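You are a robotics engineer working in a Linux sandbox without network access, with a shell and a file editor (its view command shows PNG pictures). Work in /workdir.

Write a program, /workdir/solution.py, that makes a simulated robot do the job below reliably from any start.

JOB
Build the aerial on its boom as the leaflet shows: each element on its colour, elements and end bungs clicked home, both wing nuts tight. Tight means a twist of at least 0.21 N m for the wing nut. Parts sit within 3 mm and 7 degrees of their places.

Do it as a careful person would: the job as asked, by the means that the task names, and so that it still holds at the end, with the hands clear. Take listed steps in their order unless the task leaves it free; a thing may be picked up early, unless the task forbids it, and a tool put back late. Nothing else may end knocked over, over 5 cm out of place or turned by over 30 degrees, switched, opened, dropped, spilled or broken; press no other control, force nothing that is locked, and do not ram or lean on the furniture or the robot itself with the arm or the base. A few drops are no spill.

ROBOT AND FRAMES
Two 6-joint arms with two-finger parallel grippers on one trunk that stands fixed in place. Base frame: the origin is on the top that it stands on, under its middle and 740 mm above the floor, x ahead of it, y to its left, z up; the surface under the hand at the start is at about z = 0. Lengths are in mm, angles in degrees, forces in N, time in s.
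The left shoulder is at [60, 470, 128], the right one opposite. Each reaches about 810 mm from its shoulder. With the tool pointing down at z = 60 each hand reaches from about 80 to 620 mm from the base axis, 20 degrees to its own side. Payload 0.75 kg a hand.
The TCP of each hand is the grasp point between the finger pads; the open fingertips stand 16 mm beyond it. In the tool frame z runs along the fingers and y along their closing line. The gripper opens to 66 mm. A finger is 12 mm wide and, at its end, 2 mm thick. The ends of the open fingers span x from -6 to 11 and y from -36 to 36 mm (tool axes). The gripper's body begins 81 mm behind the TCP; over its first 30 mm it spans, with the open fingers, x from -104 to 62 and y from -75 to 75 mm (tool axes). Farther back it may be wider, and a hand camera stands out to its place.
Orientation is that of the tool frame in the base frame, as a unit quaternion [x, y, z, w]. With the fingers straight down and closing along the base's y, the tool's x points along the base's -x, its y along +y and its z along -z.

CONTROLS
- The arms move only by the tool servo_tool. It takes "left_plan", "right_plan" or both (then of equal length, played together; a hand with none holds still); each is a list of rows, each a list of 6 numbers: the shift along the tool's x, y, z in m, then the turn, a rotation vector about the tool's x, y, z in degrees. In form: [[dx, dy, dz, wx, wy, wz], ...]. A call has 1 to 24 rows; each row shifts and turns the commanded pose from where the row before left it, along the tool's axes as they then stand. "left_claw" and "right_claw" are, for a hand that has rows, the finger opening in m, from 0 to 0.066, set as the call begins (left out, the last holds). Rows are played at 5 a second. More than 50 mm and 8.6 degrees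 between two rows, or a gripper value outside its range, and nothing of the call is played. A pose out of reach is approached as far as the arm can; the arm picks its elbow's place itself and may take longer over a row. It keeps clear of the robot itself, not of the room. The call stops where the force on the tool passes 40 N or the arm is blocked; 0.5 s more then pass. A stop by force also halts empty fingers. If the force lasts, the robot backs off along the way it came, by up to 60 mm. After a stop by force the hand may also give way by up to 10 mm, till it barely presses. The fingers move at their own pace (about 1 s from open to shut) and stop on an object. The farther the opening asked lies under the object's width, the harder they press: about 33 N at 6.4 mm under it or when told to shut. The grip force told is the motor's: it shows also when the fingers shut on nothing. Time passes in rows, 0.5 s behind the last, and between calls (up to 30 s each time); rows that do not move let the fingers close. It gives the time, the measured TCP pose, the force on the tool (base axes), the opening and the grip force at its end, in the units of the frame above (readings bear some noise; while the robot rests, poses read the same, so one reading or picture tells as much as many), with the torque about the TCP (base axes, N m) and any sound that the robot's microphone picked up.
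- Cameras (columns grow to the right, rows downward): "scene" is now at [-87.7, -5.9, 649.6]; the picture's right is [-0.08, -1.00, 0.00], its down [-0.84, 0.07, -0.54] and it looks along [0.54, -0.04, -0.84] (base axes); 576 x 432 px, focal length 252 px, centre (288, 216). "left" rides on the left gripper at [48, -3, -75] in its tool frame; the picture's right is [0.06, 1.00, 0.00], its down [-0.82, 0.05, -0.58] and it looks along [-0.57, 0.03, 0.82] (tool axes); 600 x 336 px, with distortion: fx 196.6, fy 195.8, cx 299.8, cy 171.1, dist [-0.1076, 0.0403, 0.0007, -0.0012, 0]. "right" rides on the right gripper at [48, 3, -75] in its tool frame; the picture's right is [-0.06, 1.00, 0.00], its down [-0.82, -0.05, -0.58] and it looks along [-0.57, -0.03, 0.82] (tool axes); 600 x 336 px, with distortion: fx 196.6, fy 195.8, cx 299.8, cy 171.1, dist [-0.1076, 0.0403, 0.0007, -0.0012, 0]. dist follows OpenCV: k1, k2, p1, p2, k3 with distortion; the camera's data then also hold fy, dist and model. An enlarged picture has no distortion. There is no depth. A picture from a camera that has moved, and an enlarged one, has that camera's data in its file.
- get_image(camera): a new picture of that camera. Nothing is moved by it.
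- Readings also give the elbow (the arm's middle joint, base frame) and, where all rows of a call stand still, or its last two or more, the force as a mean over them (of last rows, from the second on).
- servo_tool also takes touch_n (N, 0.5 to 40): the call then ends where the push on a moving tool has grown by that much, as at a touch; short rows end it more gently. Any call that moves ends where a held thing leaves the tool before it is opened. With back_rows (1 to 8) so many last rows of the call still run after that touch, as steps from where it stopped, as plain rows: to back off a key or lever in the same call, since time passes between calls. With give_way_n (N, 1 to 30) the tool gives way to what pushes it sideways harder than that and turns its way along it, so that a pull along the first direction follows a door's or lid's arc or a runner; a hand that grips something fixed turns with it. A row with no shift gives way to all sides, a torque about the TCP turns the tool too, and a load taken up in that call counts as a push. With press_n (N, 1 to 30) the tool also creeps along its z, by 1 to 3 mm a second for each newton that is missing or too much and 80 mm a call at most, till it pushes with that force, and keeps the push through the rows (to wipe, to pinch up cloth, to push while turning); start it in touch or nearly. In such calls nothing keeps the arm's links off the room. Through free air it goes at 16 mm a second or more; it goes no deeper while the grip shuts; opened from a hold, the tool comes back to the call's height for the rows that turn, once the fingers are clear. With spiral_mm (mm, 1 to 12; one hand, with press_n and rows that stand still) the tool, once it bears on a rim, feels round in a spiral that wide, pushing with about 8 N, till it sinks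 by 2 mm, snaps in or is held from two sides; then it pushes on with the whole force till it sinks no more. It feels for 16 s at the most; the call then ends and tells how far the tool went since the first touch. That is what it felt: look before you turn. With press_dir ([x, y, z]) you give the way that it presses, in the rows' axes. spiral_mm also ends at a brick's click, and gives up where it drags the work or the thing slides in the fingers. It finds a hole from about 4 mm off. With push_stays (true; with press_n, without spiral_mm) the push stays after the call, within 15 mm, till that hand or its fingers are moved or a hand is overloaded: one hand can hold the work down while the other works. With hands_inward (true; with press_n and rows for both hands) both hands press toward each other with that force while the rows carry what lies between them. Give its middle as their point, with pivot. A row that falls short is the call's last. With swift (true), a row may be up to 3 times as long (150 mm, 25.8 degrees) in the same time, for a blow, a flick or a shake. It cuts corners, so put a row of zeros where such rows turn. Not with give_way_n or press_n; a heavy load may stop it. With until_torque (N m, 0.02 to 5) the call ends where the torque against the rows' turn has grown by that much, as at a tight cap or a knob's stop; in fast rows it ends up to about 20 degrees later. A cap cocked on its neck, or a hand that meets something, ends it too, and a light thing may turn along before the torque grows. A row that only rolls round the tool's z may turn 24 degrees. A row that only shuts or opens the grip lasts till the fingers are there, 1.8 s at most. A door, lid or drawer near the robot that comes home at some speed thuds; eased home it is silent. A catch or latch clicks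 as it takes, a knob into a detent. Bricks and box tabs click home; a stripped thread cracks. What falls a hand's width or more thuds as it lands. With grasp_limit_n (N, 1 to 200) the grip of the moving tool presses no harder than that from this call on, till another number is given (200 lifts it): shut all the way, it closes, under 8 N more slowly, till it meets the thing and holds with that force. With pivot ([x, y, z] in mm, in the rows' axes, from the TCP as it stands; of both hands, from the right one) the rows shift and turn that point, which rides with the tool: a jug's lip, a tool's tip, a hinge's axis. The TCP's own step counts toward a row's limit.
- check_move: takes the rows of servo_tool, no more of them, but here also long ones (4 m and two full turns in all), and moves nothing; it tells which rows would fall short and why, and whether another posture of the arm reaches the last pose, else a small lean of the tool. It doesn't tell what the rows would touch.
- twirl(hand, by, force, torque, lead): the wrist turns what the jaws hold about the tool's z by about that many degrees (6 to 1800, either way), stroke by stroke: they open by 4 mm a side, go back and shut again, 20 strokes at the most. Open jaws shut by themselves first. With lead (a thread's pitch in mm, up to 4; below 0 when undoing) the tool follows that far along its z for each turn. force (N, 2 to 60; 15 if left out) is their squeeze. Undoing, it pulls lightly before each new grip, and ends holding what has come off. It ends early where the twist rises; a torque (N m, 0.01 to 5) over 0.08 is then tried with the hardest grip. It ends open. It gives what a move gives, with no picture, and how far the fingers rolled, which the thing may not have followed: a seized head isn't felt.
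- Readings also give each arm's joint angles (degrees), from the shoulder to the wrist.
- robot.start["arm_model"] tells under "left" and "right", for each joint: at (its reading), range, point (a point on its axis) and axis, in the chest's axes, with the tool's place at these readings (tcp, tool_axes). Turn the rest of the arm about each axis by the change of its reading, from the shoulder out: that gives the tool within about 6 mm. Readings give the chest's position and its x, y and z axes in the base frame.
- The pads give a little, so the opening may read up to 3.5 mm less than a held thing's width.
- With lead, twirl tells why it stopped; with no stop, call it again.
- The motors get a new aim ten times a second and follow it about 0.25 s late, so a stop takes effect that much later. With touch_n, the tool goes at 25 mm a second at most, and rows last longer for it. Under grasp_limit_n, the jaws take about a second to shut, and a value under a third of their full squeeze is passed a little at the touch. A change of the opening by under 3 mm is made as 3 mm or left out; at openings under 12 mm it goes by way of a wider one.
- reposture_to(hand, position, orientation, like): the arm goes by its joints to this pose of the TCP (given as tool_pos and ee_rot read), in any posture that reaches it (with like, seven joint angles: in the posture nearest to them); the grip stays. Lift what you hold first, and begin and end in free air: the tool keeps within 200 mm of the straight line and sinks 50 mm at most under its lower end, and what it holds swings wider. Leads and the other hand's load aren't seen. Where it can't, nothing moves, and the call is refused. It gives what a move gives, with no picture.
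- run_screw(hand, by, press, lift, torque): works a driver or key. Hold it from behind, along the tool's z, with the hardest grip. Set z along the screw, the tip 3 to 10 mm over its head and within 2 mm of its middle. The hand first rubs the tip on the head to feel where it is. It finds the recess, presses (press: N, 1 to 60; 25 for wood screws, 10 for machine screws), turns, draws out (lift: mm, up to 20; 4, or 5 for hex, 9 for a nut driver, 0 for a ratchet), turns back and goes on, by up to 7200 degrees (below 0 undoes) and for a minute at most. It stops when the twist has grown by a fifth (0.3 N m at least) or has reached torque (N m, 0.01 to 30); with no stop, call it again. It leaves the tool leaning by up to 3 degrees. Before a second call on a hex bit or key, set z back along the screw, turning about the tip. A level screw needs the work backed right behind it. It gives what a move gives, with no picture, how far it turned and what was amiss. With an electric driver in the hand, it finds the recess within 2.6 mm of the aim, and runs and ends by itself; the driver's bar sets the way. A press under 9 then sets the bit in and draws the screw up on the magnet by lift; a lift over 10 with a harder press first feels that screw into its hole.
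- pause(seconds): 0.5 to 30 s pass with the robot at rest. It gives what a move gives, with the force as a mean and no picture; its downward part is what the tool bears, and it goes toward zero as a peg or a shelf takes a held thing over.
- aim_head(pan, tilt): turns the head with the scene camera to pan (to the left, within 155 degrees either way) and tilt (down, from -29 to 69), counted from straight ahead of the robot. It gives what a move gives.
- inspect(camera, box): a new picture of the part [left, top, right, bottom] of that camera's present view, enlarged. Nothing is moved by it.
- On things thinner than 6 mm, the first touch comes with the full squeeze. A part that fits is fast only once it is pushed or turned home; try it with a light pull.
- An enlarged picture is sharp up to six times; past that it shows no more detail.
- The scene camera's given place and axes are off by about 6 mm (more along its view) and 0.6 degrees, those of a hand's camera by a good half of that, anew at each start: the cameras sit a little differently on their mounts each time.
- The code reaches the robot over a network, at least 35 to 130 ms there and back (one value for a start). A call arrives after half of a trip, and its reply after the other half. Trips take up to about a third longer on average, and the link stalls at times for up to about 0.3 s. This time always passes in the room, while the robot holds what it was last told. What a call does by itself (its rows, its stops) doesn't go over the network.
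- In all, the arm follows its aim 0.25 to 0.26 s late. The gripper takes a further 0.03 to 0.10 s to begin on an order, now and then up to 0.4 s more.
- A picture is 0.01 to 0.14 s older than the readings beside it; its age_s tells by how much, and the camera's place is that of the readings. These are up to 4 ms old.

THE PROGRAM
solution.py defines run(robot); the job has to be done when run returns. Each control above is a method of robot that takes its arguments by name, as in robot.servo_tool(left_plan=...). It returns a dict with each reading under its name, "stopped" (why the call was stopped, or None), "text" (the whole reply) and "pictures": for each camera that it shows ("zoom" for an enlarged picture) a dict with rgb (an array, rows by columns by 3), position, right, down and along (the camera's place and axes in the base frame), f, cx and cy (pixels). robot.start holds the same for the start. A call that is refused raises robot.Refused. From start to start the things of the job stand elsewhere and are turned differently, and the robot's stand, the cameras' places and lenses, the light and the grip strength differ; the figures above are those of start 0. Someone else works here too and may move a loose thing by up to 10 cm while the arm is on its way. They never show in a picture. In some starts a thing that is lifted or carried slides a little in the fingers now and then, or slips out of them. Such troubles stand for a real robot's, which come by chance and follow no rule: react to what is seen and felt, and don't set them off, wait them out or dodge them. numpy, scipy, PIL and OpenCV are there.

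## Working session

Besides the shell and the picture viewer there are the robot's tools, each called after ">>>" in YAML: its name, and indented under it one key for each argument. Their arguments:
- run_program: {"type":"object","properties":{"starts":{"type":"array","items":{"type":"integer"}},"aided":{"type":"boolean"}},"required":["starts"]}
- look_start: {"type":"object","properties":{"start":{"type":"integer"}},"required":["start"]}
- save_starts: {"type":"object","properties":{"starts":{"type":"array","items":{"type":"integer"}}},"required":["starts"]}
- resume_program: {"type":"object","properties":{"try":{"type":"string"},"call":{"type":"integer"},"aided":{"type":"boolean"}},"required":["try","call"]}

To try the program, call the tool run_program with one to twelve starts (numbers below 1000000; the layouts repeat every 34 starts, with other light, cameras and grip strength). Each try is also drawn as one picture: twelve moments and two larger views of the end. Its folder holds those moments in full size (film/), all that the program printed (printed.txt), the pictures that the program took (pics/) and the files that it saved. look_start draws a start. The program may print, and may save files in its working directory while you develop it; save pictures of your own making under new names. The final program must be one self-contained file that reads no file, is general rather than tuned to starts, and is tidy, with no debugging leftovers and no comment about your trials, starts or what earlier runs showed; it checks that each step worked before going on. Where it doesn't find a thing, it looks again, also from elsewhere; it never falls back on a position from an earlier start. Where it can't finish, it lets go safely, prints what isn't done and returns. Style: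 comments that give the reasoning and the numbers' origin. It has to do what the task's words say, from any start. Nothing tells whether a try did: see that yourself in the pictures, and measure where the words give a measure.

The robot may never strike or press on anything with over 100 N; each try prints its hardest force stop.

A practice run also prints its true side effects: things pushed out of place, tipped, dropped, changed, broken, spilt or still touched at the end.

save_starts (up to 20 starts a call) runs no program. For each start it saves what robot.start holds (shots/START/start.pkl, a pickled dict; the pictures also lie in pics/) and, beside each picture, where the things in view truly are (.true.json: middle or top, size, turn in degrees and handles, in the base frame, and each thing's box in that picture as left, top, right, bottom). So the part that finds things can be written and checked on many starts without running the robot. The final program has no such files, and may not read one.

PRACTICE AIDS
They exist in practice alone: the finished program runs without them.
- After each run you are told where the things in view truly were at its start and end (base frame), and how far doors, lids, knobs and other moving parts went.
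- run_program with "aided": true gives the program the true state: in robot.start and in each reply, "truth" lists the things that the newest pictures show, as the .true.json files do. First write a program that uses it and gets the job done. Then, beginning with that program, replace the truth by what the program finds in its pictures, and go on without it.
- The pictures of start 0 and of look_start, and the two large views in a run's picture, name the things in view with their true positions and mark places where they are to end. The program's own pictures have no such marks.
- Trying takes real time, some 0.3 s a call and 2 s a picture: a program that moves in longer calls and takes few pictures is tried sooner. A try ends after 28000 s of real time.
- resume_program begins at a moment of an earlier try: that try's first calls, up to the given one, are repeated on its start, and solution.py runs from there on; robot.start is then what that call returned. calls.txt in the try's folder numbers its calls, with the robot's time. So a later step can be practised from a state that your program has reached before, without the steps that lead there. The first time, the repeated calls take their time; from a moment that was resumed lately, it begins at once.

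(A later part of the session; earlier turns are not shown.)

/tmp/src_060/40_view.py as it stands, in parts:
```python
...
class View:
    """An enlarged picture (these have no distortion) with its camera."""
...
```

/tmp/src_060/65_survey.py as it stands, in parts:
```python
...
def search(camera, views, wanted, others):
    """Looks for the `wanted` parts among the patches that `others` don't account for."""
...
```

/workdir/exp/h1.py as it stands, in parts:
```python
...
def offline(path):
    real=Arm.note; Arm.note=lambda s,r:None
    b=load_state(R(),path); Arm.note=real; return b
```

```bash
cd /workdir; cat > /tmp/sq.py <<'E'
import re,glob,numpy as np
np.set_printoptions(precision=1,suppress=True,linewidth=200)
def P(l,k): return np.array([float(v) for v in re.search(k+r'=\[([^\]]*)\]',l).group(1).split()])
for d in sorted(glob.glob('runs/060_*')):
    L=[l for l in open(d+'/log.txt')]
    S=[(i,l) for i,l in enumerate(L) if ' servo_tool ' in l]
    for k,(i,l) in enumerate(S):
        if "_claw': 0.0," in l and k+1<len(S) and ' pause ' in L[S[k+1][0]+1]:
            j=k+1
            while ' pause ' in L[S[j][0]+1]: j+=1
            # S[j-1] last push; S[j],S[j+1] ease
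            z=[P(S[m][1],'p')[2] for m in (k,k+1,j-1,j,j+1,j+2,j+3)]
            q0,q1,q2=(P(S[m][1],'q') for m in (k+1,j-1,j+3))
            Fz=np.mean([P(S[m][1],'F')[2] for m in range(k+1,j)])
            print(d[-2:],l.split()[0],'L' if 'left' in l else 'R','n',j-k-1,'z',np.array(z)-z[0],'j2',q0[1],q1[1],q2[1],'j3',q0[3],q1[3],q2[3],'j6',q0[6],q1[6],'Fz %.1f'%Fz)
E
python3 /tmp/sq.py
```

```text
71 #1200 L n 11 z [ 0.  -0.2 -0.5 -0.5 -0.5 -0.4 -3.2] j2 47.2 47.1 47.0 j3 42.9 43.0 43.7 j6 31.5 -31.4 Fz 6.7
71 #1484 L n 11 z [ 0.  -0.1  0.1  0.1  0.1  0.1  0. ] j2 19.1 25.9 26.0 j3 96.1 85.1 84.9 j6 116.6 46.4 Fz 2.2
72 #1125 L n 12 z [ 0.  -0.4 -0.5 -0.4 -0.4 -0.1  0.2] j2 35.9 36.3 36.3 j3 63.5 62.9 62.7 j6 62.9 -6.4 Fz 2.4
72 #1428 L n 11 z [ 0.  -0.1 -1.1 -1.3 -1.3 -1.5 -2. ] j2 13.1 19.5 19.5 j3 105.5 95.8 95.8 j6 109.7 39.8 Fz 3.0
75 #1420 L n 12 z [ 0.  -0.1 -0.1 -0.1 -0.1  0.4  0.5] j2 20.5 20.7 20.7 j3 88.2 88.0 87.8 j6 54.0 -14.9 Fz 6.4
75 #1741 L n 10 z [ 0.  -0.2 -0.6 -0.6 -0.7 -1.4 -1.7] j2 0.0 5.3 5.2 j3 122.8 115.8 116.1 j6 102.7 37.3 Fz 4.6
78 #1302 L n 13 z [ 0.  -0.3 -0.5 -0.6 -0.6 -1.9 -2.6] j2 50.7 49.6 49.5 j3 36.5 38.7 39.3 j6 -10.7 -86.4 Fz 5.9
78 #1368 L n 4 z [ 0.  -0.3 -0.5 -0.6 -0.6 -1.  -1.2] j2 49.1 49.3 48.9 j3 39.6 39.3 40.2 j6 106.6 85.7 Fz 10.2
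78 #1628 L n 11 z [ 0.  -0.3 -1.3 -1.4 -1.5 -1.6 -1.5] j2 20.3 27.1 27.2 j3 94.4 83.3 83.2 j6 116.4 46.4 Fz 3.9
79 #1148 R n 13 z [ 0.  -0.2 -0.3 -0.3 -0.3 -0.5 -1.2] j2 39.0 39.2 39.1 j3 58.1 57.7 58.1 j6 -19.7 55.3 Fz 5.9
79 #1213 R n 4 z [0.  0.  0.  0.1 0.1 0.1 0.3] j2 38.3 38.3 38.2 j3 59.2 59.1 59.2 j6 -136.8 -115.8 Fz 2.9
79 #1470 L n 12 z [ 0.   0.  -0.1 -0.1 -0.1 -0.3 -0.1] j2 26.3 34.1 34.2 j3 84.9 71.6 71.5 j6 122.5 46.3 Fz 2.9
80 #1267 L n 10 z [ 0.   0.  -0.4 -0.3 -0.3  0.4  0.7] j2 22.4 22.5 22.5 j3 85.6 85.5 85.3 j6 52.9 -3.8 Fz 3.9
80 #1540 L n 6 z [ 0.  -0.1  1.9  2.   2.1  2.2  2.3] j2 2.1 4.2 4.2 j3 120.2 117.0 116.9 j6 51.7 10.0 Fz 5.1
80 #1578 L n 9 z [ 0.  -0.1 -0.6 -0.4 -0.4 -0.6 -0.4] j2 2.0 6.7 6.8 j3 120.3 114.0 114.0 j6 32.3 -28.2 Fz 1.9
81 #1127 L n 12 z [ 0.  -0.1 -0.3  0.   0.1 -1.2  0.3] j2 40.2 39.9 39.8 j3 55.8 56.4 56.5 j6 -10.7 -79.8 Fz 5.4
81 #1426 L n 11 z [ 0.   0.  -0.7 -0.9 -0.9 -1.1 -0.8] j2 14.5 20.1 20.2 j3 103.3 94.5 94.5 j6 122.5 49.8 Fz 2.1
83 #1272 L n 13 z [ 0.  -0.1 -0.3  2.3  4.4  4.3  4.5] j2 34.4 35.5 35.6 j3 65.6 63.7 62.6 j6 123.5 48.4 Fz 1.5
83 #1558 L n 10 z [ 0.  -0.1  1.2  1.1  1.1  0.9 -0.2] j2 9.9 13.7 13.7 j3 109.6 104.0 104.2 j6 127.7 58.7 Fz 3.3
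84 #1104 L n 13 z [ 0.   0.   0.   0.1  0.1  0.1 -0.8] j2 36.9 37.2 37.2 j3 61.8 61.3 61.4 j6 85.5 9.8 Fz 5.4
84 #1169 L n 4 z [0.  0.  0.9 0.5 0.3 0.3 0.4] j2 36.9 36.9 36.9 j3 61.8 61.6 61.7 j6 22.2 1.5 Fz 0.6
84 #1451 L n 11 z [ 0.  -0.1  0.1  0.1  0.   0.1 -0.4] j2 14.2 20.5 20.6 j3 103.7 93.9 93.8 j6 114.6 44.2 Fz 2.1
85 #1258 R n 13 z [ 0.  -0.1 -0.6 -0.7 -0.7 -0.7 -1.6] j2 41.0 41.8 41.7 j3 53.8 52.3 52.7 j6 -111.5 -36.7 Fz 4.5
85 #1325 R n 4 z [ 0.  -0.1 -0.1 -0.2 -0.2 -0.6 -0.9] j2 41.4 41.5 41.6 j3 52.8 52.5 52.6 j6 -49.3 -28.1 Fz 4.7
85 #1579 L n 13 z [0.  0.1 0.4 0.3 0.3 0.3 0.4] j2 26.5 35.4 35.5 j3 84.3 69.1 68.9 j6 122.8 41.0 Fz 2.9
85 #1643 L n 4 z [0.  0.  0.4 0.5 0.5 0.6 0.5] j2 27.2 28.2 28.3 j3 83.2 81.4 81.3 j6 60.9 35.6 Fz 3.2
85 #1671 L n 3 z [0.  0.  0.5 0.5 0.5 0.3 0.3] j2 26.8 27.7 27.8 j3 83.6 81.9 81.9 j6 55.3 35.2 Fz 4.2
85 #1697 L n 2 z [ 0.  -0.1 -0.3 -0.3 -0.3 -0.3 -1. ] j2 27.0 27.5 27.6 j3 83.3 82.5 82.6 j6 51.8 41.9 Fz 3.3
86 #1087 L n 13 z [ 0.  -0.5  1.   3.8 11.2 11.6 15.1] j2 45.7 46.8 46.8 j3 44.8 42.5 39.7 j6 126.0 50.7 Fz -2.9
86 #1154 L n 4 z [ 0.  -1.4 -0.9 -0.8 -0.7  0.5 -2.1] j2 45.7 46.4 46.2 j3 43.1 41.8 42.2 j6 63.8 43.1 Fz 3.4
86 #1190 L n 3 z [ 0.  -0.4 -0.4 -0.2 -0.1  0.1  2.7] j2 47.3 47.4 47.5 j3 40.7 40.4 39.7 j6 56.2 40.7 Fz 5.6
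86 #1219 L n 3 z [ 0.  -0.2 -0.3 -0.3 -0.3 -0.2 -0.3] j2 47.5 47.5 47.6 j3 40.4 40.3 40.2 j6 53.4 37.7 Fz 2.4
87 #1264 R n 13 z [ 0.  -0.1 -0.8 -0.8 -0.7 -2.4 -2.7] j2 38.8 38.7 38.5 j3 57.6 57.9 58.5 j6 -20.0 54.9 Fz 6.8
87 #1565 L n 10 z [ 0.   0.   2.2  1.9  1.9  0.4 -0.4] j2 25.9 31.6 31.5 j3 84.7 74.9 75.6 j6 117.9 54.3 Fz 4.6
```

```bash
cd /workdir; for d in runs/060_*; do echo -n "${d: -2}: "; grep -o "slide 0\.[0-9]*" $d/printed.txt | cut -c8- | tr '\n' ' '; echo; done; cat exp/state.py exp/h1.py tools/r.sh tools/x.sh; grep -n "^SEEN\|^CHANCE\|^PLAY\|SEEN =\|CHANCE" src/[0-7]*.py | head; cat src/30_parts.py
```

```text
71: .82 .82 .81 .81 .81 .81 .82 .82 .82 .83 .83 .82 .82 .8 .8 .8 .78 .78 .73 .75 .74 .71 .69 .69 .71 .66 .66 .62 .62 
72: .79 .79 .79 .8 .8 .82 .82 .8 .8 .8 .8 .78 .78 .77 .76 .74 .74 .71 .68 .68 .67 .68 .68 .64 .63 .59 .59 .59 
75: .84 .84 .84 .84 .85 .85 .85 .85 .86 .82 .82 .82 .79 .79 .79 .77 .77 .77 .76 .76 .71 .66 .65 .65 .68 .59 .59 .58 .58 .58 
78: .82 .82 .81 .81 .81 .81 .81 .83 .82 .82 .82 .79 .8 .78 .79 .77 .77 .73 .73 .73 .73 .73 .73 .73 .66 .66 .66 .66 .68 .64 .64 .63 .63 
79: .82 .82 .82 .82 .83 .83 .83 .84 .84 .84 .82 .82 .8 .8 .78 .78 .74 .74 .72 .72 .65 .68 .68 .64 .64 .62 .61 
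80: .8 .81 .81 .81 .81 .82 .82 .83 .8 .8 .78 .78 .76 .76 .76 .76 .76 .76 .75 .75 .7 .68 .68 .68 .68 .64 .64 .63 .64 
81: .8 .8 .8 .8 .81 .81 .83 .83 .83 .8 .8 .78 .78 .77 .77 .77 .75 .75 .74 .73 .66 .68 .67 .63 .63 .6 .6 
83: .81 .81 .81 .83 .82 .83 .84 .83 .84 .81 .81 .81 .78 .78 .78 .78 .78 .78 .78 .75 .76 .76 .73 .73 .73 .7 .61 .64 .64 .59 .59 .6 .6 .61 
84: .81 .81 .81 .82 .82 .83 .83 .81 .78 .78 .78 .78 .77 .77 .77 .74 .73 .73 .69 .69 .69 .69 .64 .63 .62 .63 .62 
85: .8 .8 .81 .82 .82 .82 .82 .83 .83 .8 .8 .75 .75 .76 .76 .72 .72 .67 .68 .68 .67 .67 .63 .62 .62 .64 .61 .62 .57 .57 
86: .82 .82 .82 .83 .83 .84 .84 .84 .82 .82 .8 .8 .8 .78 .78 .74 .74 .73 .67 .69 .65 .6 .61 .6 .33 .33 .31 .33 .34 .34 .34 .33 .33 .35 
87: .81 .81 .81 .81 .81 .83 .82 .79 .79 .79 .77 .77 .76 .76 .72 .72 .7 .7 .65 .63 .63 .66 .61 .61 .61 .61 .61 .59 .59 

import time as _time
_t0=_time.time()
def tell(robot,*names,cam='scene'):
    r=robot.get_image(camera=cam); tr=r.get('truth') or []; tr=tr['things'] if isinstance(tr,dict) else tr
    for t in tr:
        if any(n in t['name'] for n in names): print('   TRUTH',t['name'],t['centre'],t['yaw'],t.get('tilt'),{k:v for k,v in t.items() if k not in('name','centre','yaw','tilt','box','size')})
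def save_state(b,robot):
    pickle.dump(({k:(t.pose,t.seat) for k,t in b.things.items()},[{k:(v.name if k=='held' and v else v) for k,v in a.__dict__.items() if k!='robot'} for a in b.arms],robot.n,(b.head.error,b.head.lens),
       {k:v for k,v in b.__dict__.items() if k not in('robot','things','arms','head','parts','boom','cradle','stand')}),open('state%d.pkl'%robot.n,'wb'))
    print('STATE',robot.n,'wall %.0f'%(_time.time()-_t0),'cpu %.0f'%_time.process_time(),'sim %.0f'%getattr(robot,'t',0))
def load_state(robot,path):
    T,A,robot.n,H,rest=pickle.load(open(path,'rb'))
    real=Arm.__init__
    def fake(self,robot,side): pass
    Arm.__init__=fake; b=Builder(robot); Arm.__init__=real
    for k,(p,s) in T.items(): b.things[k].pose,b.things[k].seat,b.things[k].done=p,s,s is not None and 'nut' not in k
    for k in DONE: b.things[k].done=True
    b.head.error,b.head.lens=H; b.__dict__.update(rest)
    r=robot.pause(seconds=.5)
    for a,d in zip(b.arms,A):
        a.clicked=False; a.__dict__.update(d); a.robot=robot; a.held=b.things.get(a.held); a.note(r)
    return b
RESUME=None
DONE=()
DEBUG_TROUBLES=6
exec(open('/workdir/tools/dev.py').read()); exec(open('/workdir/exp/state.py').read())
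class R:
    def pause(s,**k): return None
def offline(path):
    real=Arm.note; Arm.note=lambda s,r:None
    b=load_state(R(),path); Arm.note=real; return b
#!/bin/bash
# r.sh runs/NNN_startK/stateN.pkl : debug build that resumes
echo "RESUME='/workdir/$1'" > /tmp/resume.py; shift; /workdir/tools/x.sh /tmp/resume.py "$@"
#!/bin/bash
/workdir/tools/build.sh exp/dbg.py exp/state.py "$@"
src/40_view.py:153:CHANCE = 0.3
src/40_view.py:195:    return Fit(pose, np.average(votes, weights=sureness), (votes - CHANCE) @ sureness,
src/60_plan.py:8:PLAY = 14.0             # the fingers open this much wider than what they take
src/70_bench.py:7:SEEN = 0.38             # a hand's pictures bear out over 0.45 of a part's edges where it is


# ---------------------------------------------------------------------------------------------
# The parts, measured from close pictures. Each has its origin under its hole (or its middle),
# z up and x along the boom, as it sits when the aerial is built.
# ---------------------------------------------------------------------------------------------

SIDES = (1, -1)
UP = (0, 0, 1)
ELEMENT_LENGTHS = {"red": 176, "yellow": 164, "green": 152, "blue": 140, "white": 128}

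# The boom's origin is on the table under its middle; x points to the white band.
BOOM_END, BOOM_TOP, BOOM_AXIS = 240.0, 45.0, 37.5
BANDS = {colour: -1.0 + 47.25 * k for k, colour in enumerate(ELEMENT_LENGTHS)}
LONG_STUD, SHORT_STUD = (-69.4, 83.0), (-183.2, 60.0)         # x, and the height of the tip


def element_shape(colour):
    half = ELEMENT_LENGTHS[colour] / 2
    solids = [(box(18, 22, (13.5, 24), 1.0), colour), (box(18, 22, (9, 13.5), 0.3), colour),
              (rod((0, 8 - half, 18.6), (0, half - 8, 18.6), 3), "rod")]
    for s in SIDES:
        leg = [(s * 11, 0), (s * 11, 9), (s * 8, 9), (s * 8, 2), (s * 9.5, 0)]
        solids += [(plate(leg, 0, (-9, 9)), colour),
                   (rod((0, s * (half - 8), 18.6), (0, s * half, 18.6), 3.2), colour)]
    return Shape(solids, [(ring((0, 0, 9), UP, 3.1), (0, 0, -1))])


def nut_shape():
    wing = np.array([(6, 2.45), (12, 5), (16.5, 13.1), (14.5, 18.1), (9.4, 17.6), (4.8, 9)])
    solids = [(rod((0, 0, 0), (0, 0, 9.1), 6.8, 24), "steel")]
    solids += [(plate(wing * (s, 1), 1, (-1.7, 1.7)), "steel") for s in SIDES]
    return Shape(solids, [(ring((0, 0, 0), UP, 3.9), (0, 0, -1)), (ring((0, 0, 9.1), UP, 2.9), UP)])


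def bung_shape():
    """Unlike the others, this has its origin under its head, with the spigot along z."""
    spigot = np.vstack([box(9.7, 9.7, (14, 22.2)), box(7.8, 7.8, (24.1, 24.2))[1::2]])
    return Shape([(box(17, 17, (0, 14), 1.5), "black"), (spigot, "black")])


def drilled_shape(width, height, paint):
    return Shape([(box(width, width, (0, height)), paint)], [(ring((0, 0, height), UP, 3.3), UP)])


def dipole_shape():
    solids = [(box(44, 44, (9, 13), 0.3), "black")]
    bend = np.radians(np.linspace(0, 180, 7))
    for s in SIDES:
        rib = [(s * 14, 13), (s * 16.6, 13), (s * 16.6, 18.1), (s * 14.8, 18.1)]
        solids += [(plate(rib, axis, (-12.1, 12.1)), "black") for axis in (0, 1)]
        solids += [(box(44, (s * 8.1, s * 11.1), (0, 9)), "black"),
                   (rod((s * 14.1, -97.5, 10), (s * 14.1, 97.5, 10), 3), "rod")]
        arc = np.c_[14.1 * np.cos(bend), s * (97.5 + 14.1 * np.sin(bend)), np.full(7, 10.0)]
        solids += [(rod(a, b, 3, 12), "rod") for a, b in zip(arc, arc[1:])]
    return Shape(solids, [(ring((0, 0, 13), UP, 3.4), UP)])


def reflector_shape():
    solids = [(box((-18, 50), 22, (9, 13.5)), "black"),
              (box((36.5, 46.5), 22, (13.5, 84), 1.0), "black")]
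    solids += [(box((-18, 50), (s * 8, s * 11), (0, 9)), "black") for s in SIDES]
    for z in (22, 50, 78):
        solids.append((rod((41.5, -118, z), (41.5, 118, z), 3), "rod"))
        solids += [(rod((41.5, s * 118, z), (41.5, s * 125, z), 3.2), "black") for s in SIDES]
    return Shape(solids, [(ring((0, 0, 13.5), UP, 3.3), UP)])


def stud_solid(x, tip):
    """Both are 5 mm thick. The long one ends in a dome, the short one in a chamfer."""
    dome = [(2.5, 2.5), (1.6, 2.3), (0.8, 1.8), (0.2, 1.0), (0, 0)]
    end = dome if (x, tip) == LONG_STUD else [(0.9, 2.5), (0, 1.6)]
    return np.vstack([ring((x, 0, tip - back), UP, radius)
                      for back, radius in [(tip - BOOM_TOP, 2.5)] + end]), "steel"


def boom_shape():
    solids = [(box(2 * BOOM_END, 15, (30, BOOM_TOP), 0.4), "steel"),
              stud_solid(*LONG_STUD), stud_solid(*SHORT_STUD)]
    for colour, x in BANDS.items():
        peg = np.vstack([rod((x, 0, BOOM_TOP), (x, 0, 47), 2.1), ring((x, 0, 49), UP, 1.3)])
        solids += [(box((x - 11.7, x + 11.7), 15.2, (29.9, 45.1)), colour), (peg, "steel")]
    mouth = 5.4 * np.array([(-1, -1), (1, -1), (1, 1), (-1, 1)]) + (0, BOOM_AXIS)
    return Shape(solids, [(plate(mouth, 0, (s * BOOM_END,)), (s, 0, 0)) for s in SIDES])


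def cradle_shape():
    solids = [(box(450, 23.5, (0, 9.5), 1.0), "wood")]
    for s in SIDES:
        solids.append((box((s * 208, s * 224), 60, (0, 30), 1.0), "wood"))
        solids += [(box((s * 208, s * 224), (k * 9, k * 18), (30, 42)), "wood") for k in SIDES]
    return Shape(solids)


def finger_solids(opening):
    """In the tool's frame: wedges whose tips, 10 mm wide, stand 16.5 mm beyond the TCP."""
    def section(side, z, xs, ys):
        return [(x, side * (opening / 2 + y), z) for x in xs for y in ys]
    return [(section(s, 16.5, (-2.6, 7.3), (0.1, 2)) + section(s, -53.4, (-27, 21), (6.9, 33.8)),
             "black") for s in SIDES]


@functools.cache
def hand_shape(opening):
    """The whole gripper, for keeping clear. All but the fingers has 4 mm added, as a small error
    of tilt counts for more back there."""
    root = [(-34, -58), (-27, -42), (29, -42), (36, -58), (26, -81), (-26, -81)]
    housing = [(-36, -108), (-83, -84), (-104, -94), (-110, -122), (-72, -146), (-36, -139)]
    camera = [(34, -80), (55, -68), (69, -84), (55, -103), (34, -98)]
    body = [plate(root, 1, (s * (opening / 2 + 3), s * (opening / 2 + 36))) for s in SIDES]
    body += [box((-40, 37), 158, (-132, -77)), plate(housing, 1, (-28, 28)),
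             plate(camera, 1, (-20, 20)), box((-44, 58), 90, (-240, -128))]
    return Shape(finger_solids(opening) + [(points, "black") for points in body])


def leaflet_shape():
    """A folded card that stands on the table, its front toward -x."""
    return Shape([(plate([(-96, 0), (96, 0), (0, 265)], 1, (-210, 210)), "white")])


# A hold is the tool's pose in the part's frame, and the width that the fingers close on.
# `use` is "mount" for the hold that fits the part, "move" for one that turns it over or hands
# it on, "free" for one that only gets it out of a tight place, and "drag" for one that does so
# along the table, being unsafe for lifting.
Hold = collections.namedtuple("Hold", "tool width use")
FINGERTIPS = (2.3, 0, 16.5)         # the middle between their ends, in the tool's frame
X, Y, Z = np.eye(3)


def holds(tips, closing, approach, width, use="move", leans=()):
    """Both ways round of a hold whose fingertips end at `tips`. Leant about the closing line,
    it also reaches parts that lie far out or under something."""
    approach = approach / np.linalg.norm(approach)
    for across, lean in itertools.product((closing, -closing), (0, *leans)):
        tool = shift(*tips)
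        tool[:3, :3] = np.column_stack([np.cross(across, approach), across, approach])
        tool = tool @ turn(*lean * Y * (across @ closing)) @ inv(shift(*FINGERTIPS))
        yield Hold(tool, width, "free" if lean and use != "drag" else use)


class Kind:
    """What parts of one sort share. `folds` is how many turns about z look alike, and `rests`
    are the turns that put each stable face down; the hands lay it on the first `lays` of these."""

    def __init__(self, shape, folds=1, rests=(turn(),), hold_lists=(), spacing=3.0, roll=0.0, lays=2):
        self.shape, self.cloud, self.roll = shape, shape.cloud(spacing), roll
        main = Shape([(shape.solids[0], "")])
        self.core = main.middle + 0.7 * (main.cloud(4.0) - main.middle)
        self.alike = [turn(z=360 * k / folds) for k in range(folds)]
        self.holds = list(itertools.chain(*hold_lists))
        self.rests = [self.on_table(rest) for rest in rests]
        self.lays = self.rests[:lays]

    def on_table(self, pose):
        """The pose, turned like this one, that touches the table with its middle over the origin."""
        pose = shift(*-carry(pose, self.shape.middle)) @ pose
        return raised(pose, -carry(pose, self.shape.corners)[:, 2].min())

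    def nearest(self, pose, like):
        """Of the poses that look the same as this one, the nearest to `like`."""
        return min((pose @ way for way in self.alike), key=lambda other: apart(other, like)[1])


# A part is turned over by a slanted hold: taken with the hand leaning 45 degrees one way, it is
# put down with the hand leaning 45 degrees the other. Fingertips end 2 mm or more off the table.
LEANS = (18, -18, 32, -32)


def element_kind(colour):
    hold_lists = [holds((0, 0, 12), X, -Z, 18, "mount", LEANS),
                  holds((2.5, 0, 2), Y, -X - Z, 22), holds((-5, 0, 5.5), Y, -X, 22, leans=(18, 32)),
                  holds((-2, 0, 8), Y, Z - X, 22)]
    for along in (34, -34, 52, -52):
        hold_lists += [holds((-6, along, 18.6), Z, -X, 6, "free", (20, -20)),
                       holds((0, along, 11), X, -Z, 6, "free")]
    return Kind(element_shape(colour), 2, [turn(), turn(y=-90), turn(x=180)], hold_lists)


def nut_kind():
    """Pinched from tip to tip a wing nut rocks and shoots out, so that is only for dragging it.
    It is mounted by its boss, and turned over by one wing, whose edges are parallel, 8.2 mm apart
    and 29 degrees off its axis. A finger also fits between the wings, to take the boss's ends."""
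    steep = (20, -20, 35, -35, 48, -48)
    hold_lists = [holds((0, 0, 2.5), Y, -Z, 13.6, "mount", LEANS),
                  holds((0, 0.5, 4.8), Z, -Y, 9.6, "free", (15, -15)),
                  holds((0, -3.5, 10.5), X, -Y, 33, "drag", steep)]
    for side in SIDES:
        across, _, along = turn(y=29 * side)[:3, :3].T
        middle = 3.95 * side * across
        hold_lists += [holds(middle + 14.5 * along - 1.5 * Y, across, -Y - 1.15 * along, 8.2),
                       holds(middle + 17.5 * along - 3.5 * Y, across, -Y, 8.2, leans=(18, 32))]
        for lean in steep:      # if it has rolled, the fingers' lowest corner goes to the low tip
            level, up, ahead = (turn(z=17 * side) @ turn(x=lean))[:3, :3].T
            corner = carry(turn(z=17 * side), (0, -6, 12.5))
            hold_lists.append(holds(corner - 5 * np.sign(lean) * ahead, level, -up, 32.5, "drag"))
    # On its side it mostly rolls, by 17 degrees either way, till a wing touches the table. It can
    # also stand on the lower edge of one wing.
    rests = [turn()] + [turn(x=90) @ turn(z=roll) for roll in (17, -17, 0)]
    return Kind(nut_shape(), 2, rests + [turn(x=119.5), turn(y=44)], hold_lists, roll=12, lays=3)


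def bung_kind():
    return Kind(bung_shape(), 4, [turn(), turn(x=90)],
                [holds((0, -5, 7), X, -Y, 17, "mount", LEANS), holds((0, -2, 5.5), X, -Y - Z, 17),
                 holds((0, 0, 3.5), X, -Z, 17, leans=LEANS)])


def drilled_kind(width, height, paint):
    """These lie on a side only after a fall."""
    return Kind(drilled_shape(width, height, paint), 4, [turn(), turn(x=90)],
                [holds((0, 0, 6), X, -Z, width, "mount", LEANS),
                 holds((0, 0, height / 3), X, -Y - Z, width),
                 holds((0, 0, height / 2), X, -Y, width, leans=LEANS)])


def dipole_kind():
    return Kind(dipole_shape(), 2, hold_lists=[holds((0, 0, 4), Y, -Z, 44, "mount", (9, -9)),
                                               holds((0, 0, 5), X, -Z, 44, "free", LEANS)])


def reflector_kind():
    """It is mounted by its upright. If it falls on its back, it is righted by its foot."""
    return Kind(reflector_shape(), 1, [turn(), turn(y=87.5)],
                [holds((41.5, 0, 62), X, -Z, 10, "mount", LEANS),
                 holds((12, 0, 6), Y, X - Z, 22, "free", (8, -8))])


# Where a part belongs: the poses in the boom's frame that will do, the height of the tip of the
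# peg or stud that it goes over, and the height in the part at which the hole for that begins.
Home = collections.namedtuple("Home", "seats tip roof", defaults=(None, None))


class Thing:
    def __init__(self, name, kind, home=None):
        self.name, self.kind, self.shape, self.home = name, kind, kind.shape, home
        self.on_stud = home is not None and home.tip in (LONG_STUD[1], SHORT_STUD[1])
        self.pose = None                # in the base frame; None while it is not found
        self.seat = None                # its pose in the boom's frame, once it is mounted
        self.done = False               # mounted, and tight if it is a nut
        self.last_seen = None           # where its middle was before it was lost
        self.fallen = False             # whether it may lie propped on something since then
        self.mirages = []               # places where it seemed to be, but a hand didn't see it
        self.tries = collections.Counter()      # of each grip, since it was last in a hand

    @property
    def middle(self):
        return carry(self.pose, self.shape.middle)

    @property
    def rests(self):
        if not self.fallen:
            return self.kind.rests
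        return [self.kind.on_table(turn(x, y) @ rest) for rest in self.kind.rests
                for x, y in ((0, 0), (17, 0), (-17, 0), (10, 22), (-10, 22), (10, -22), (-10, -22))]

    def spread(self, pose):
        """How far it may be from a rough pose on the table; a round part can roll too."""
        axis = np.r_[0, 0, 0, pose[:3, 2]]
        deviations = (12, 12, 20, 8, 8, 6) if self.fallen else (6, 6, 2, 1.5, 1.5, 6)
        return np.diag(np.square(deviations)) + self.kind.roll ** 2 * np.outer(axis, axis)

    def lose(self, mirage=False):
        """Only the long parts can catch on the boom if they fall."""
        self.fallen |= self.shape.radius > 40 and carry(self.pose, self.shape.corners)[:, 2].min() > 15
        self.last_seen, self.pose, self.seat, self.done = self.middle, None, None, False
        self.mirages += [self.last_seen] * mirage


def all_things():
    """The parts in the leaflet's order, then what stays where it is."""
    def part(name, kind, seat, *peg):
        return Thing(name, kind, Home([seat @ way for way in kind.alike], *peg))

    def on_stud(name, kind, stud, z, roof):
        return part(name, kind, shift(stud[0], 0, z), stud[1], roof)

    bung, nut = bung_kind(), nut_kind()
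    things = [part(name, bung, shift(side * (BOOM_END + 14), 0, BOOM_AXIS) @ turn(y=-90 * side))
              for name, side in zip(("first bung", "second bung"), SIDES)]
    things += [part(colour + " element", element_kind(colour), shift(x, 0, 36), 49, 9)
               for colour, x in BANDS.items()]
    things += [on_stud("dipole", dipole_kind(), LONG_STUD, 36, 9),
               on_stud("block", drilled_kind(26, 16.7, "brass"), LONG_STUD, 49, 0),
               on_stud("cover", drilled_kind(41, 21.8, "orange"), LONG_STUD, 49, 19),
               on_stud("reflector", reflector_kind(), SHORT_STUD, 36, 9)]
    # A nut slides 6.5 mm down its stud before the thread takes; its wings may stand any way.
    things += [Thing(name, nut, Home([shift(x, 0, tip - 6.5) @ turn(z=yaw)
                                      for yaw in range(0, 360, 45)], tip, 0))
               for name, (x, tip) in (("first nut", LONG_STUD), ("second nut", SHORT_STUD))]
    things += [Thing("boom", Kind(boom_shape())), Thing("cradle", Kind(cradle_shape())),
               Thing("leaflet", Kind(leaflet_shape(), spacing=8.0))]
    return {thing.name: thing for thing in things}
```

```bash
cd /workdir; cat src/70_bench.py; cat tools/ed.py
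```

```text
# ---------------------------------------------------------------------------------------------
# The bench: what lies where, and how a hand looks at, takes and carries it
# ---------------------------------------------------------------------------------------------

SEEN = 0.38             # a hand's pictures bear out over 0.45 of a part's edges where it is


def leverage(offset):
    """Turns a small step of a body at one point into its step at a point `offset` from there."""
    lever = np.eye(6)
    lever[:3, 3:] = -np.radians(np.cross(np.eye(3), offset))
    return lever


def local_spread(pose, deviations):
    """Six deviations along and about a pose's own axes, as a covariance in base axes."""
    axes = np.kron(np.eye(2), pose[:3, :3])
    return axes @ np.diag(np.square(deviations)) @ axes.T


def locate_held(view, part, pose):
    """The fingers centre and square a part, but it may slide or swing between them, and a wing
    nut may rock and spin too. The wider search is made only if the narrower one leaves doubt."""
    tips, rock = view.tool @ shift(*FINGERTIPS - 5 * Z), max(1.5, part.kind.roll / 2)
    spread = local_spread(view.tool, (3, 1, 3, rock, 4, rock))
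    fit = refine([view], part.shape, pose, pose, spread, (20, 10, 5, 3))
    slight = [angle * Y for angle in (0, 6, -6, 12, -12, 20, -20)]
    wide = [angle * Y for angle in range(-80, 81, 10)]
    if part.kind.roll:
        slight += [12 * X, -12 * X] + [angle * Z for angle in (12, -12, 24, -24)]
        wide += itertools.product((-12, 0, 12), (-20, 0, 20), (-45, -30, -15, 15, 30, 45))
    for swings, reach in ((slight, 9), (wide, 22)):
        other = locate([view], part.shape, [tips @ turn(*swing) @ inv(tips) @ pose
                                            for swing in swings], (1.5, reach), spread, keep=6)
        if beats(other, fit, 0.05 + apart(pose, other.pose)[1] / 300):
            fit = other
        distance, angle = apart(pose, fit.pose)
        if fit.support > 0.6 and distance < 3 and angle < 4:
            break
    return fit


class Bench:
    def __init__(self, robot):
        self.robot, self.things = robot, all_things()
        self.arms, self.head = [Arm(robot, side) for side in ("left", "right")], Head(robot)
        self.parts = [thing for thing in self.things.values() if thing.home]
        self.boom, self.cradle = self.things["boom"], self.things["cradle"]
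        self.stand = joined([(self.boom.shape, np.eye(4)), (self.cradle.shape, np.eye(4))])

    def obstacles(self, *but, **options):
        but += tuple(arm.held for arm in self.arms)
        return Obstacles([thing for thing in self.things.values() if thing not in but], **options)

    def on_top(self, tip):
        """The topmost part on the stud with this tip, which can be taken off unless it is a nut."""
        stack = [part for part in self.parts
                 if part.on_stud and part.seat is not None and part.home.tip == tip]
        return [part for part in stack[-1:] if "nut" not in part.name]

    def other(self, arm):
        return self.arms[arm is self.arms[0]]

    # --- moving about ---

    def way_to(self, arm, goal, margins=(18, 10, 4), opening=0):
        """Joint angles that go up, over and down to `goal`, no higher than they must: what slips
        then falls less. Near the leaflet, the turning is done nearer to the robot."""
        obstacles, start = self.obstacles(), arm.pose
        opening = max(arm.opening, opening)

        def over(pose, height):
            """The pose at a height, drawn toward the shoulder if it is out of reach there."""
            inward = (arm.shoulder - pose)[:3, 3] * (1, 1, 0)
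            for share in np.arange(0, 0.3, 0.02):
                via = raised(shift(*share * inward) @ pose, max(0, height - pose[2, 3]))
                if leeway(arm.joints_for(via)) > -2:
                    break
            return via

        def free(path, margin):
            if leeway(np.array(path)).min() < -4:
                return False
            halfway = [(a + b) / 2 for a, b in zip(path, path[1:])]
            for tool in map(arm.pose_at, path + halfway):
                if not (obstacles.arm_clear(arm, tool, opening, margin, margin, strict=False)
                        and (arm.held is None
                             or obstacles.clear(arm.held.shape, tool @ arm.grip, margin, margin))):
                    return False
            return True

        for margin, back, height in itertools.product(margins, (0, 70, 140), range(60, 341, 35)):
            stops = [over(pose, height) for pose in (start, shift(-back) @ start,
                                                     shift(-back) @ goal, goal)]
            ends = arm.joints_for(np.array(stops))
            if np.isfinite(ends).all():
                across = [ends[0]] + [joints for a, b in zip(ends, ends[1:]) if (a != b).any()
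                                      for joints in arm.sweep(a, b)]
                rise, fall = arm.line(start, stops[0]), arm.line(stops[-1], goal)
                if free(across, margin) and free(rise[1:] + [ends[0]], 0.5) and free(fall, 0.5):
                    return rise + across[1:] + fall
        return None

    def travel(self, arm, goal, **options):
        path = self.way_to(arm, goal, opening=options.get("opening", 0))
        if path is None:
            raise Trouble("no clear way for the %s hand" % arm.side)
        arm.run_path(path, **options)

    def park(self, arm):
        """Out of the other arm's way and of the scene camera's view."""
        parked = shift(250, 470 * arm.sign, 300) @ DOWN
        if apart(arm.pose, parked)[0] > 40:
            self.travel(arm, parked)

    def call_on(self, arm):
        self.park(self.other(arm))
        arm.note(self.robot.pause(seconds=0.5))

    # --- looking with a hand ---

    def hide_behind(self, view, arm, *but):
        """Tells a view what may stand in front of the things it is to find."""
        view.blockers = [(Shape(finger_solids(arm.opening)), view.tool, 1.5)]
        for thing in self.things.values():
            pose = view.tool @ arm.grip if thing is arm.held else thing.pose
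            if thing not in but and pose is not None:
                distance = thing.shape.distance(carry(inv(pose), [view.eye, view.tool[:3, 3]]))
                if distance.min() < 150:
                    view.blockers.append((thing.shape, pose, 1.5 if thing.seat is None else 0.5))

    def calibrate(self, arm):
        """Finds the arm's errors from views of the boom, which stays the frame of reference.

        One wrist joint is usually off by 3 to 5 degrees and the shoulder by up to 10 mm; once
        these are known, the readings hold to about 1 mm and 0.3 degrees."""
        stiffness = np.diag(1 / np.square([1, 1, 1, 3, 3, 3, 9, 9, 4, .4, .4, .1, 1, 1, 1, .3, .3, .3]))
        stand = self.stand

        def rates(joints):
            pose = arm.pose_at(joints)
            return np.array([gap(pose, arm.pose_at(joints, arm.errors + 0.01 * step)) / 0.01
                             for step in np.eye(18)]).T

        def measure(view, search):
            """The tool's true pose as this view tells it, and the weight of that."""
            view.tool = arm.pose_at(view.joints)
            view.frame = view.tool @ arm.mount
            self.hide_behind(view, arm, self.boom, self.cradle)
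            about = shift(*view.tool[:3, 3])
            if search:
                fit = locate([view], stand, [about @ turn(z=yaw) @ inv(about) @ self.boom.pose
                                             for yaw in np.arange(-6, 6.1, 1.5)],
                             20, (10, 10, 10, 3, 3, 3))
            else:
                fit = refine([view], stand, self.boom.pose, self.boom.pose, (4, 4, 4, 1, 1, 1))
            if not search: debug_view(view, [(stand, fit.pose)], 'calib %.2f' % fit.support) #DBG
            lever = leverage(carry(fit.pose, stand.middle) - about[:3, 3])
            scatter = np.linalg.inv(lever.T @ fit.weight @ lever + 1e-6 * np.eye(6))
            weight = np.linalg.inv(scatter + np.diag([.4, .4, .4, .15, .15, .15]) ** 2)
            return view.joints, self.boom.pose @ inv(fit.pose) @ view.tool, weight * (fit.support > 0.4)

        def solve(sightings):
            for round_ in range(6):
                normal, pull = stiffness.copy(), -stiffness @ arm.errors
                for joints, tool, weight in sightings:
                    miss, rate = gap(arm.pose_at(joints), tool), rates(joints)
                    weight = weight / (1 + (round_ > 0) * miss @ weight @ miss / 15)
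                    normal += rate.T @ weight @ rate
                    pull += rate.T @ weight @ miss
                arm.errors = arm.errors + np.linalg.solve(normal, pull)

        self.call_on(arm)
        obstacles, stations = self.obstacles(), []
        for x, yaw, lean in itertools.product(range(-220, 221, 55), range(0, 360, 45), (0, 35, -35)):
            tool = self.boom.pose @ shift(x, 0, BOOM_TOP) @ turn(z=yaw) @ DOWN @ turn(y=lean)
            tool = tool @ shift(-15, 0, -85)
            joints = arm.joints_for(tool)
            if leeway(joints) > 8 and obstacles.arm_clear(arm, tool, 66, 25, 70):
                stations.append((tool, rates(joints) / np.array([[1, 1, 1, .3, .3, .3]]).T))
        known, views, sightings = stiffness.copy(), [], []
        for count in range(7):
            # Each next station is the one that tells most about what is still unknown.
            stations.sort(key=lambda s: -np.linalg.slogdet(known + s[1].T @ s[1])[1])
            for tool, rate in stations:
                path = self.way_to(arm, tool, margins=(22,))
                if path is not None:
                    break
            else:
                raise Trouble("the %s hand can't get over the boom" % arm.side)
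            known += rate.T @ rate
            arm.run_path(path)
            if count == 0:
                arm.calibrate_mount()
            views.append(arm.picture([130, 10, 470, 200]))
            sightings.append(measure(views[-1], True))
            solve(sightings)
        sightings = [measure(view, False) for view in views]
        solve(sightings)
        print('calib', arm.side, arm.errors, [gap(arm.pose_at(j), t).round(1) for j, t, w in sightings], [bool(w.any()) for j,t,w in sightings]) #DBG
        if sum(weight.any() for _, _, weight in sightings) < 4:
            raise Trouble("the %s hand can't make out the boom" % arm.side)

    def spot(self, arm, part, reach=12.0):
        """Finds a part on the table in this hand's picture and keeps its pose; False if it can't."""
        low, high = np.maximum(part.shape.low, -45), np.minimum(part.shape.high, 90)
        view = arm.picture_of(carry(part.pose, box(*zip(low - reach, high + reach))))
        self.hide_behind(view, arm, part)
        fit = locate([view], part.shape, [part.pose], reach, part.spread)
        if fit.support < 0.6:
            other = recognise(view, part, carry(part.pose, part.kind.core.mean(0)), reach)
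            fit = other if beats(other, fit, 0.2) else fit
        debug_view(view, [(part.shape, fit.pose)], 'spot %s %.2f' % (part.name, fit.support)); print('  spot', part.name, round(fit.support, 2), gap(part.pose, part.kind.nearest(fit.pose, part.pose))) #DBG
        if fit.support > SEEN:
            part.pose = part.kind.nearest(fit.pose, part.pose)
        return fit.support > SEEN

    def check_grip(self, arm):
        """Finds the held part in the fingers; False if it can't be made out. In a shadow, chance
        edges behind it may fit as well as it does, so a wide swing has to show more clearly."""
        part = arm.held
        if arm.empty:
            raise Trouble("the %s has slipped out" % part.name)
        view = arm.picture_of(carry(arm.pose, box(70, 70, (-25, 45))))
        self.hide_behind(view, arm, part)
        fit = locate_held(view, part, view.tool @ arm.grip)
        debug_view(view, [(part.shape, fit.pose)], 'grip %s %.2f' % (part.name, fit.support)); print('  grip', part.name, round(fit.support, 2), gap(arm.grip, inv(view.tool) @ fit.pose), arm.opening) #DBG
        seen = fit.support > (SEEN if apart(view.tool @ arm.grip, fit.pose)[1] < 15 else 0.5)
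        if seen:
            arm.grip = inv(view.tool) @ fit.pose
        return seen

    # --- taking and putting down ---

    def take(self, move, part):
        arm, hold = move.arm, move.hold
        part.pose, way = move.taken, hold.tool
        part.tries[arm, id(hold)] += 1
        self.call_on(arm)
        self.travel(arm, part.pose @ way @ shift(z=-LOOK_BACK), opening=hold.width + PLAY)
        for back in (20, 0):
            if not self.spot(arm, part, 18 if back else 4):
                part.lose(mirage=True)
                raise Trouble("the %s is not where it was" % part.name)
            moved, turned = apart(move.taken, part.pose)
            if moved > 25 or turned > 12 + part.kind.roll:
                raise Trouble("the %s lies otherwise than it seemed" % part.name)
            goal = raised(part.pose @ way, headroom(part.pose @ way, arm.opening)) @ shift(z=-back)
            arm.move(goal, 8.0)
            arm.settle(goal, 1.5 if back else 0.8, 3.0 if back else 1.0)
        arm.open_to(hold.width - 4 if move.drag else 0)
        print('  closed', arm.opening, hold.width, gap(goal, arm.pose)) #DBG
        if not hold.width - 5 < arm.opening < hold.width + 3:
            arm.open_to(hold.width + PLAY)
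            arm.move(arm.pose @ shift(z=-LOOK_BACK))
            raise Trouble("the fingers missed the %s" % part.name)
        arm.held, arm.grip, arm.width = part, inv(way), arm.opening

    def lift(self, arm):
        tool, part, obstacles = arm.pose, arm.held, self.obstacles()
        way = obstacles.way_out(arm, tool, arm.width, obstacles.ways_out(part))
        if way is None:
            self.let_go(arm)
            raise Trouble("the %s is hemmed in" % part.name)
        arm.run_path([arm.joints_for(motion @ tool) for motion in way])
        part.tries.clear()
        part.mirages, part.fallen = [], False
        self.check_grip(arm)

    def drag(self, arm, way):
        """Slowly, so that the hand keeps its height. A part that slips out on the way has still
        come part of it."""
        tool, part, start = arm.pose, arm.held, arm.held.pose
        stops = [tool] + [motion @ tool for motion in way]
        arm.follow([joints for pair in zip(stops, stops[1:]) for joints in arm.line(*pair, 2.0)])
        print('  dragged', gap(stops[-1], arm.pose), arm.opening, arm.reply['stopped']) #DBG
        arm.relieve()
        self.let_go(arm)
        if not self.spot(arm, part, 18):
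            part.lose()
        elif apart(start, part.pose)[0] > 4:
            part.tries.clear()

    def let_go(self, arm, back=LOOK_BACK):
        part, arm.held = arm.held, None
        part.pose = arm.pose @ arm.grip
        arm.open_to(arm.opening + 10)
        arm.move(arm.pose @ shift(z=-back), 10.0)

    def put_down(self, arm, place):
        part = arm.held
        self.travel(arm, raised(place, 45) @ inv(arm.grip))
        self.check_grip(arm)
        tool = place @ inv(arm.grip)
        tool = raised(tool, max(1.0, headroom(tool, arm.opening + 10)))
        arm.move(tool, 8.0)
        arm.settle(tool, 2.0, 1.2, strict=False)
        self.let_go(arm)
        part.pose = place
        self.spot(arm, part)
def edit(path,*pairs):
    path='/workdir/'+path; s=open(path).read()
    for a,b in zip(pairs[::2],pairs[1::2]):
        assert s.count(a)==1,(path,s.count(a),a)
        s=s.replace(a,b)
    open(path,'w').write(s)
def swap(path,start,end,new):
    path='/workdir/'+path; s=open(path).read(); assert s.count(start)==1,(s.count(start),start); a=s.index(start); b=len(s) if end is None else s.index(end,a+1)
    open(path,'w').write(s[:a]+new+s[b:])
```

```bash
cd /workdir; cat > /tmp/t1.py <<'E'
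exec(open('/workdir/exp/h1.py').read())
import time
b=offline('/workdir/runs/060_start86/state1241.pkl')
def load(n,d='060_start86'):
    D=pickle.load(open('/workdir/runs/%s/v%03d.pkl'%(d,n),'rb'))
    v=View.__new__(View); v.rgb=cv2.imdecode(D['rgb'],1); return D,v
print(open('/workdir/src/40_view.py').read()[:3000])
E
python3 /tmp/t1.py; grep -n "def " tools/dev.py; sed -n 150,290p src/40_view.py
```

```text
# ---------------------------------------------------------------------------------------------
# Seeing: a shape's pose is found by laying its edges on the edges in a picture
# ---------------------------------------------------------------------------------------------

class View:
    """An enlarged picture (these have no distortion) with its camera."""

    def __init__(self, picture, blockers=()):
        self.rgb = np.asarray(picture["rgb"])
        self.size = np.array(self.rgb.shape[1::-1])
        self.focal = np.array([picture["f"], picture.get("fy", picture["f"])])
        self.centre = np.array([picture["cx"], picture["cy"]]) - 0.5    # in array indices
        axes = np.column_stack([picture[k] for k in ("right", "down", "along")])
        self.frame = shift(*picture["position"])
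        self.frame[:3, :3] = Rotation.from_matrix(axes).as_matrix()
        self.blockers = list(blockers)          # (shape, pose, margin) of what may be in the way
        self.slopes, self.masks = {}, None      # worked out when first needed

    @property
    def eye(self):
        return self.frame[:3, 3]

    def project(self, points):
        local = (np.asarray(points, float) - self.eye) @ self.frame[:3, :3]
        return self.centre + self.focal * local[..., :2] / np.maximum(local[..., 2:], 1e-3)

    def rays(self, pixels):
        flat = (np.asarray(pixels, float) - self.centre) / self.focal
        return np.concatenate([flat, np.ones_like(flat[..., :1])], -1) @ self.frame[:3, :3].T

    def on_plane(self, pixels, height):
        rays = self.rays(pixels)
        return self.eye + rays * (height - self.eye[2]) / np.minimum(rays[..., 2:], -1e-3)

    def scale(self, point):
        """Pixels to the mm at a point."""
        return self.focal[0] / max((point - self.eye) @ self.frame[:3, 2], 10.0)

    def shows(self, points, border=3):
        pixels = self.project(points)
        seen = ((pixels > border) & (pixels < self.size - 1 - border)).all(1)
        for shape, pose, margin in self.blockers:
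            back = inv(pose)
            seen[seen] = ~shape.hides(carry(back, points[seen]), carry(back, self.eye), margin)
        return seen

    def slope(self, blur):
        """Gradients along the columns and rows: three of colour, and one of brownness.

        Those of colour are taken over the local brightness, so edges on black parts count too."""
        if blur not in self.slopes:
            image = cv2.GaussianBlur(self.rgb.astype(np.float32), (0, 0), blur)
            grey = cv2.transform(image, np.full((1, 3), 1 / 3))
            level = cv2.GaussianBlur(grey, (0, 0), 3 * blur) + 25
            # Shadows change the grey level alone, so the two colour differences weigh more.
            mixed = cv2.transform(image, np.array([[.33, .33, .33], [1.2, -1.2, 0], [.7, .7, -1.4]]))
            layers = cv2.merge([mixed, (image[..., 0] - image[..., 2]) / (grey + 25)])
            gain = cv2.merge([1 / level] * 3 + [np.ones_like(level)])
       
5:def overlay(view,items,k=1):
12:def sheet(ims,cols,out,labels=None):
19:def loadpic(path):
21:def tool_of(r,h):
23:def fit_shape(make,par,free,data,iters=4,reach=5):
37:            def col(P,e): return ((view.project(P)-o.pixels)*o.normals).sum(1)/e
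47:def load_view(f):
50:def views_of(pattern,word):
# their length beyond what chance gives, so it doesn't favour a pose that hides the shape. `weight`
# is what the pictures alone tell of the pose of its middle, as an inverse covariance.
Fit = collections.namedtuple("Fit", "pose support evidence weight")
CHANCE = 0.3


def best(fits):
    return max(fits, key=lambda fit: fit.evidence)


def beats(fit, other, margin):
    return fit.evidence > other.evidence + margin * abs(other.evidence)


def refine(views, shape, pose, prior, spread, reaches=(10, 5, 3)):
    """Least squares on the edges, held to `prior` by `spread`: six deviations or a covariance."""
    pivot = shift(*shape.middle)
    stiffness = np.linalg.inv(spread if np.ndim(spread) == 2 else np.diag(np.square(spread)))
    for reach in reaches:
        lines = [o for o in (Outline(v, shape, pose) for v in views) if len(o)]
        if sum(map(len, lines)) < 12:
            return Fit(pose, 0.0, -99.0, np.zeros((6, 6)))
        found = [o.edges_near(reach, 1.0 if reach < 8 else 1.5) for o in lines]
        for width in np.geomspace(reach / 2, max(reach / 5, 0.7), 5):
            middle = pose @ pivot
            normal, pull = stiffness.copy(), stiffness @ gap(middle, prior @ pivot)
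            votes = []
            for o, (offsets, weights) in zip(lines, found):
                points = carry(pose, o.points)
                moved = ((o.view.project(points) - o.pixels) * o.normals).sum(1)
                misses = offsets - moved[:, None]
                fits = weights * np.exp(-0.5 * (misses / width) ** 2)
                pick = np.arange(len(o)), fits.argmax(1)
                local = (points - o.view.eye) @ o.view.frame[:3, :3]
                sideways = o.normals * o.view.focal / local[:, 2:]
                inward = -(sideways * local[:, :2]).sum(1) / local[:, 2]
                by_shift = np.column_stack([sideways, inward]) @ o.view.frame[:3, :3].T
                rates = np.hstack([by_shift, np.radians(np.cross(points - middle[:3, 3], by_shift))])
                # Neighbouring points err together: about ten of them count as one measurement.
                weighed = rates.T * fits[pick] * o.counts / (10 * width ** 2)
                normal += weighed @ rates
                pull += weighed @ misses[pick]
                votes.append((weights * np.exp(-0.5 * (misses / 1.2) ** 2)).max(1))
            pose = nudge(middle, np.linalg.solve(normal, pull)) @ inv(pivot)
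    votes, sureness = np.concatenate(votes), np.concatenate([o.sureness() for o in lines])
    return Fit(pose, np.average(votes, weights=sureness), (votes - CHANCE) @ sureness,
               normal - stiffness)


def slide(view, shape, pose, reach, count=1):
    """Moves a pose across the view to where its edges fit best, by up to `reach` mm (one number,
    or one for the columns and one for the rows).

    Gives up to `count` such places as (score, pose): parallel edges make for near ties."""
    outline = Outline(view, shape, pose, limit=150)
    if len(outline) < 8:
        return [(0.0, pose)]
    scale = view.scale(carry(pose, shape.middle))
    stride = max(2.0, np.max(reach) * scale / 22)
    lines = [np.arange(-n, n + 1) * stride for n in np.ceil(np.ones(2) * reach * scale / stride)]
    steps = np.stack(np.meshgrid(*lines), -1).reshape(-1, 2)
    blur = 1.5 if stride < 3 else 2.5 if stride < 6 else 4.0
    contrast, trust = outline.contrast(outline.pixels[:, None] + steps, blur)
    score = np.average(edge_weight(contrast / 2) * trust, 0, outline.counts).astype(np.float32)
    highest_near = cv2.dilate(score.reshape(len(lines[1]), -1), np.ones((7, 7))).ravel()
    peaks = np.flatnonzero(score >= highest_near)
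    return [(score[k], shift(*view.frame[:3, :2] @ steps[k] / scale) @ pose)
            for k in peaks[np.argsort(-score[peaks])][:count]]


def locate(views, shape, guesses, reach, spread, keep=4, restarts=3):
    """The best fit from any of the guessed poses, each up to `reach` mm off.

    `spread` gives the deviations that are left after sliding, or is a function of the pose."""
    view, middle = views[0], shift(*shape.middle)
    close = view.scale(carry(guesses[0], shape.middle)) > 3

    def best_of(poses, reaches):
        return best(refine(views, shape, pose, pose, spread(pose) if callable(spread) else spread,
                           reaches) for pose in poses)

    slid = [found for guess in guesses for found in slide(view, shape, guess, reach, 3)]
    fit = best_of([pose for _, pose in sorted(slid, key=lambda found: -found[0])[:keep]],
                  (16, 8, 4, 3) if close else (7, 5, 3, 2))
    # An edge may have caught on its neighbour; the true pose then lies a few mm to one side.
    for _ in range(restarts):
        level = min(guesses, key=lambda guess: apart(guess, fit.pose)[1]).copy() @ middle
        level[:3, 3] = carry(fit.pose, shape.middle)
        steps = ring((0, 0, 0), view.frame[:3, 2], 3.0, 6)
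        other = best_of([shift(*step) @ fit.pose for step in steps] + [level @ inv(middle)],
                        (8, 4, 3) if close else (5, 3, 2))
        if not beats(other, fit, 0.03):
            break
        fit = other
    return fit
```

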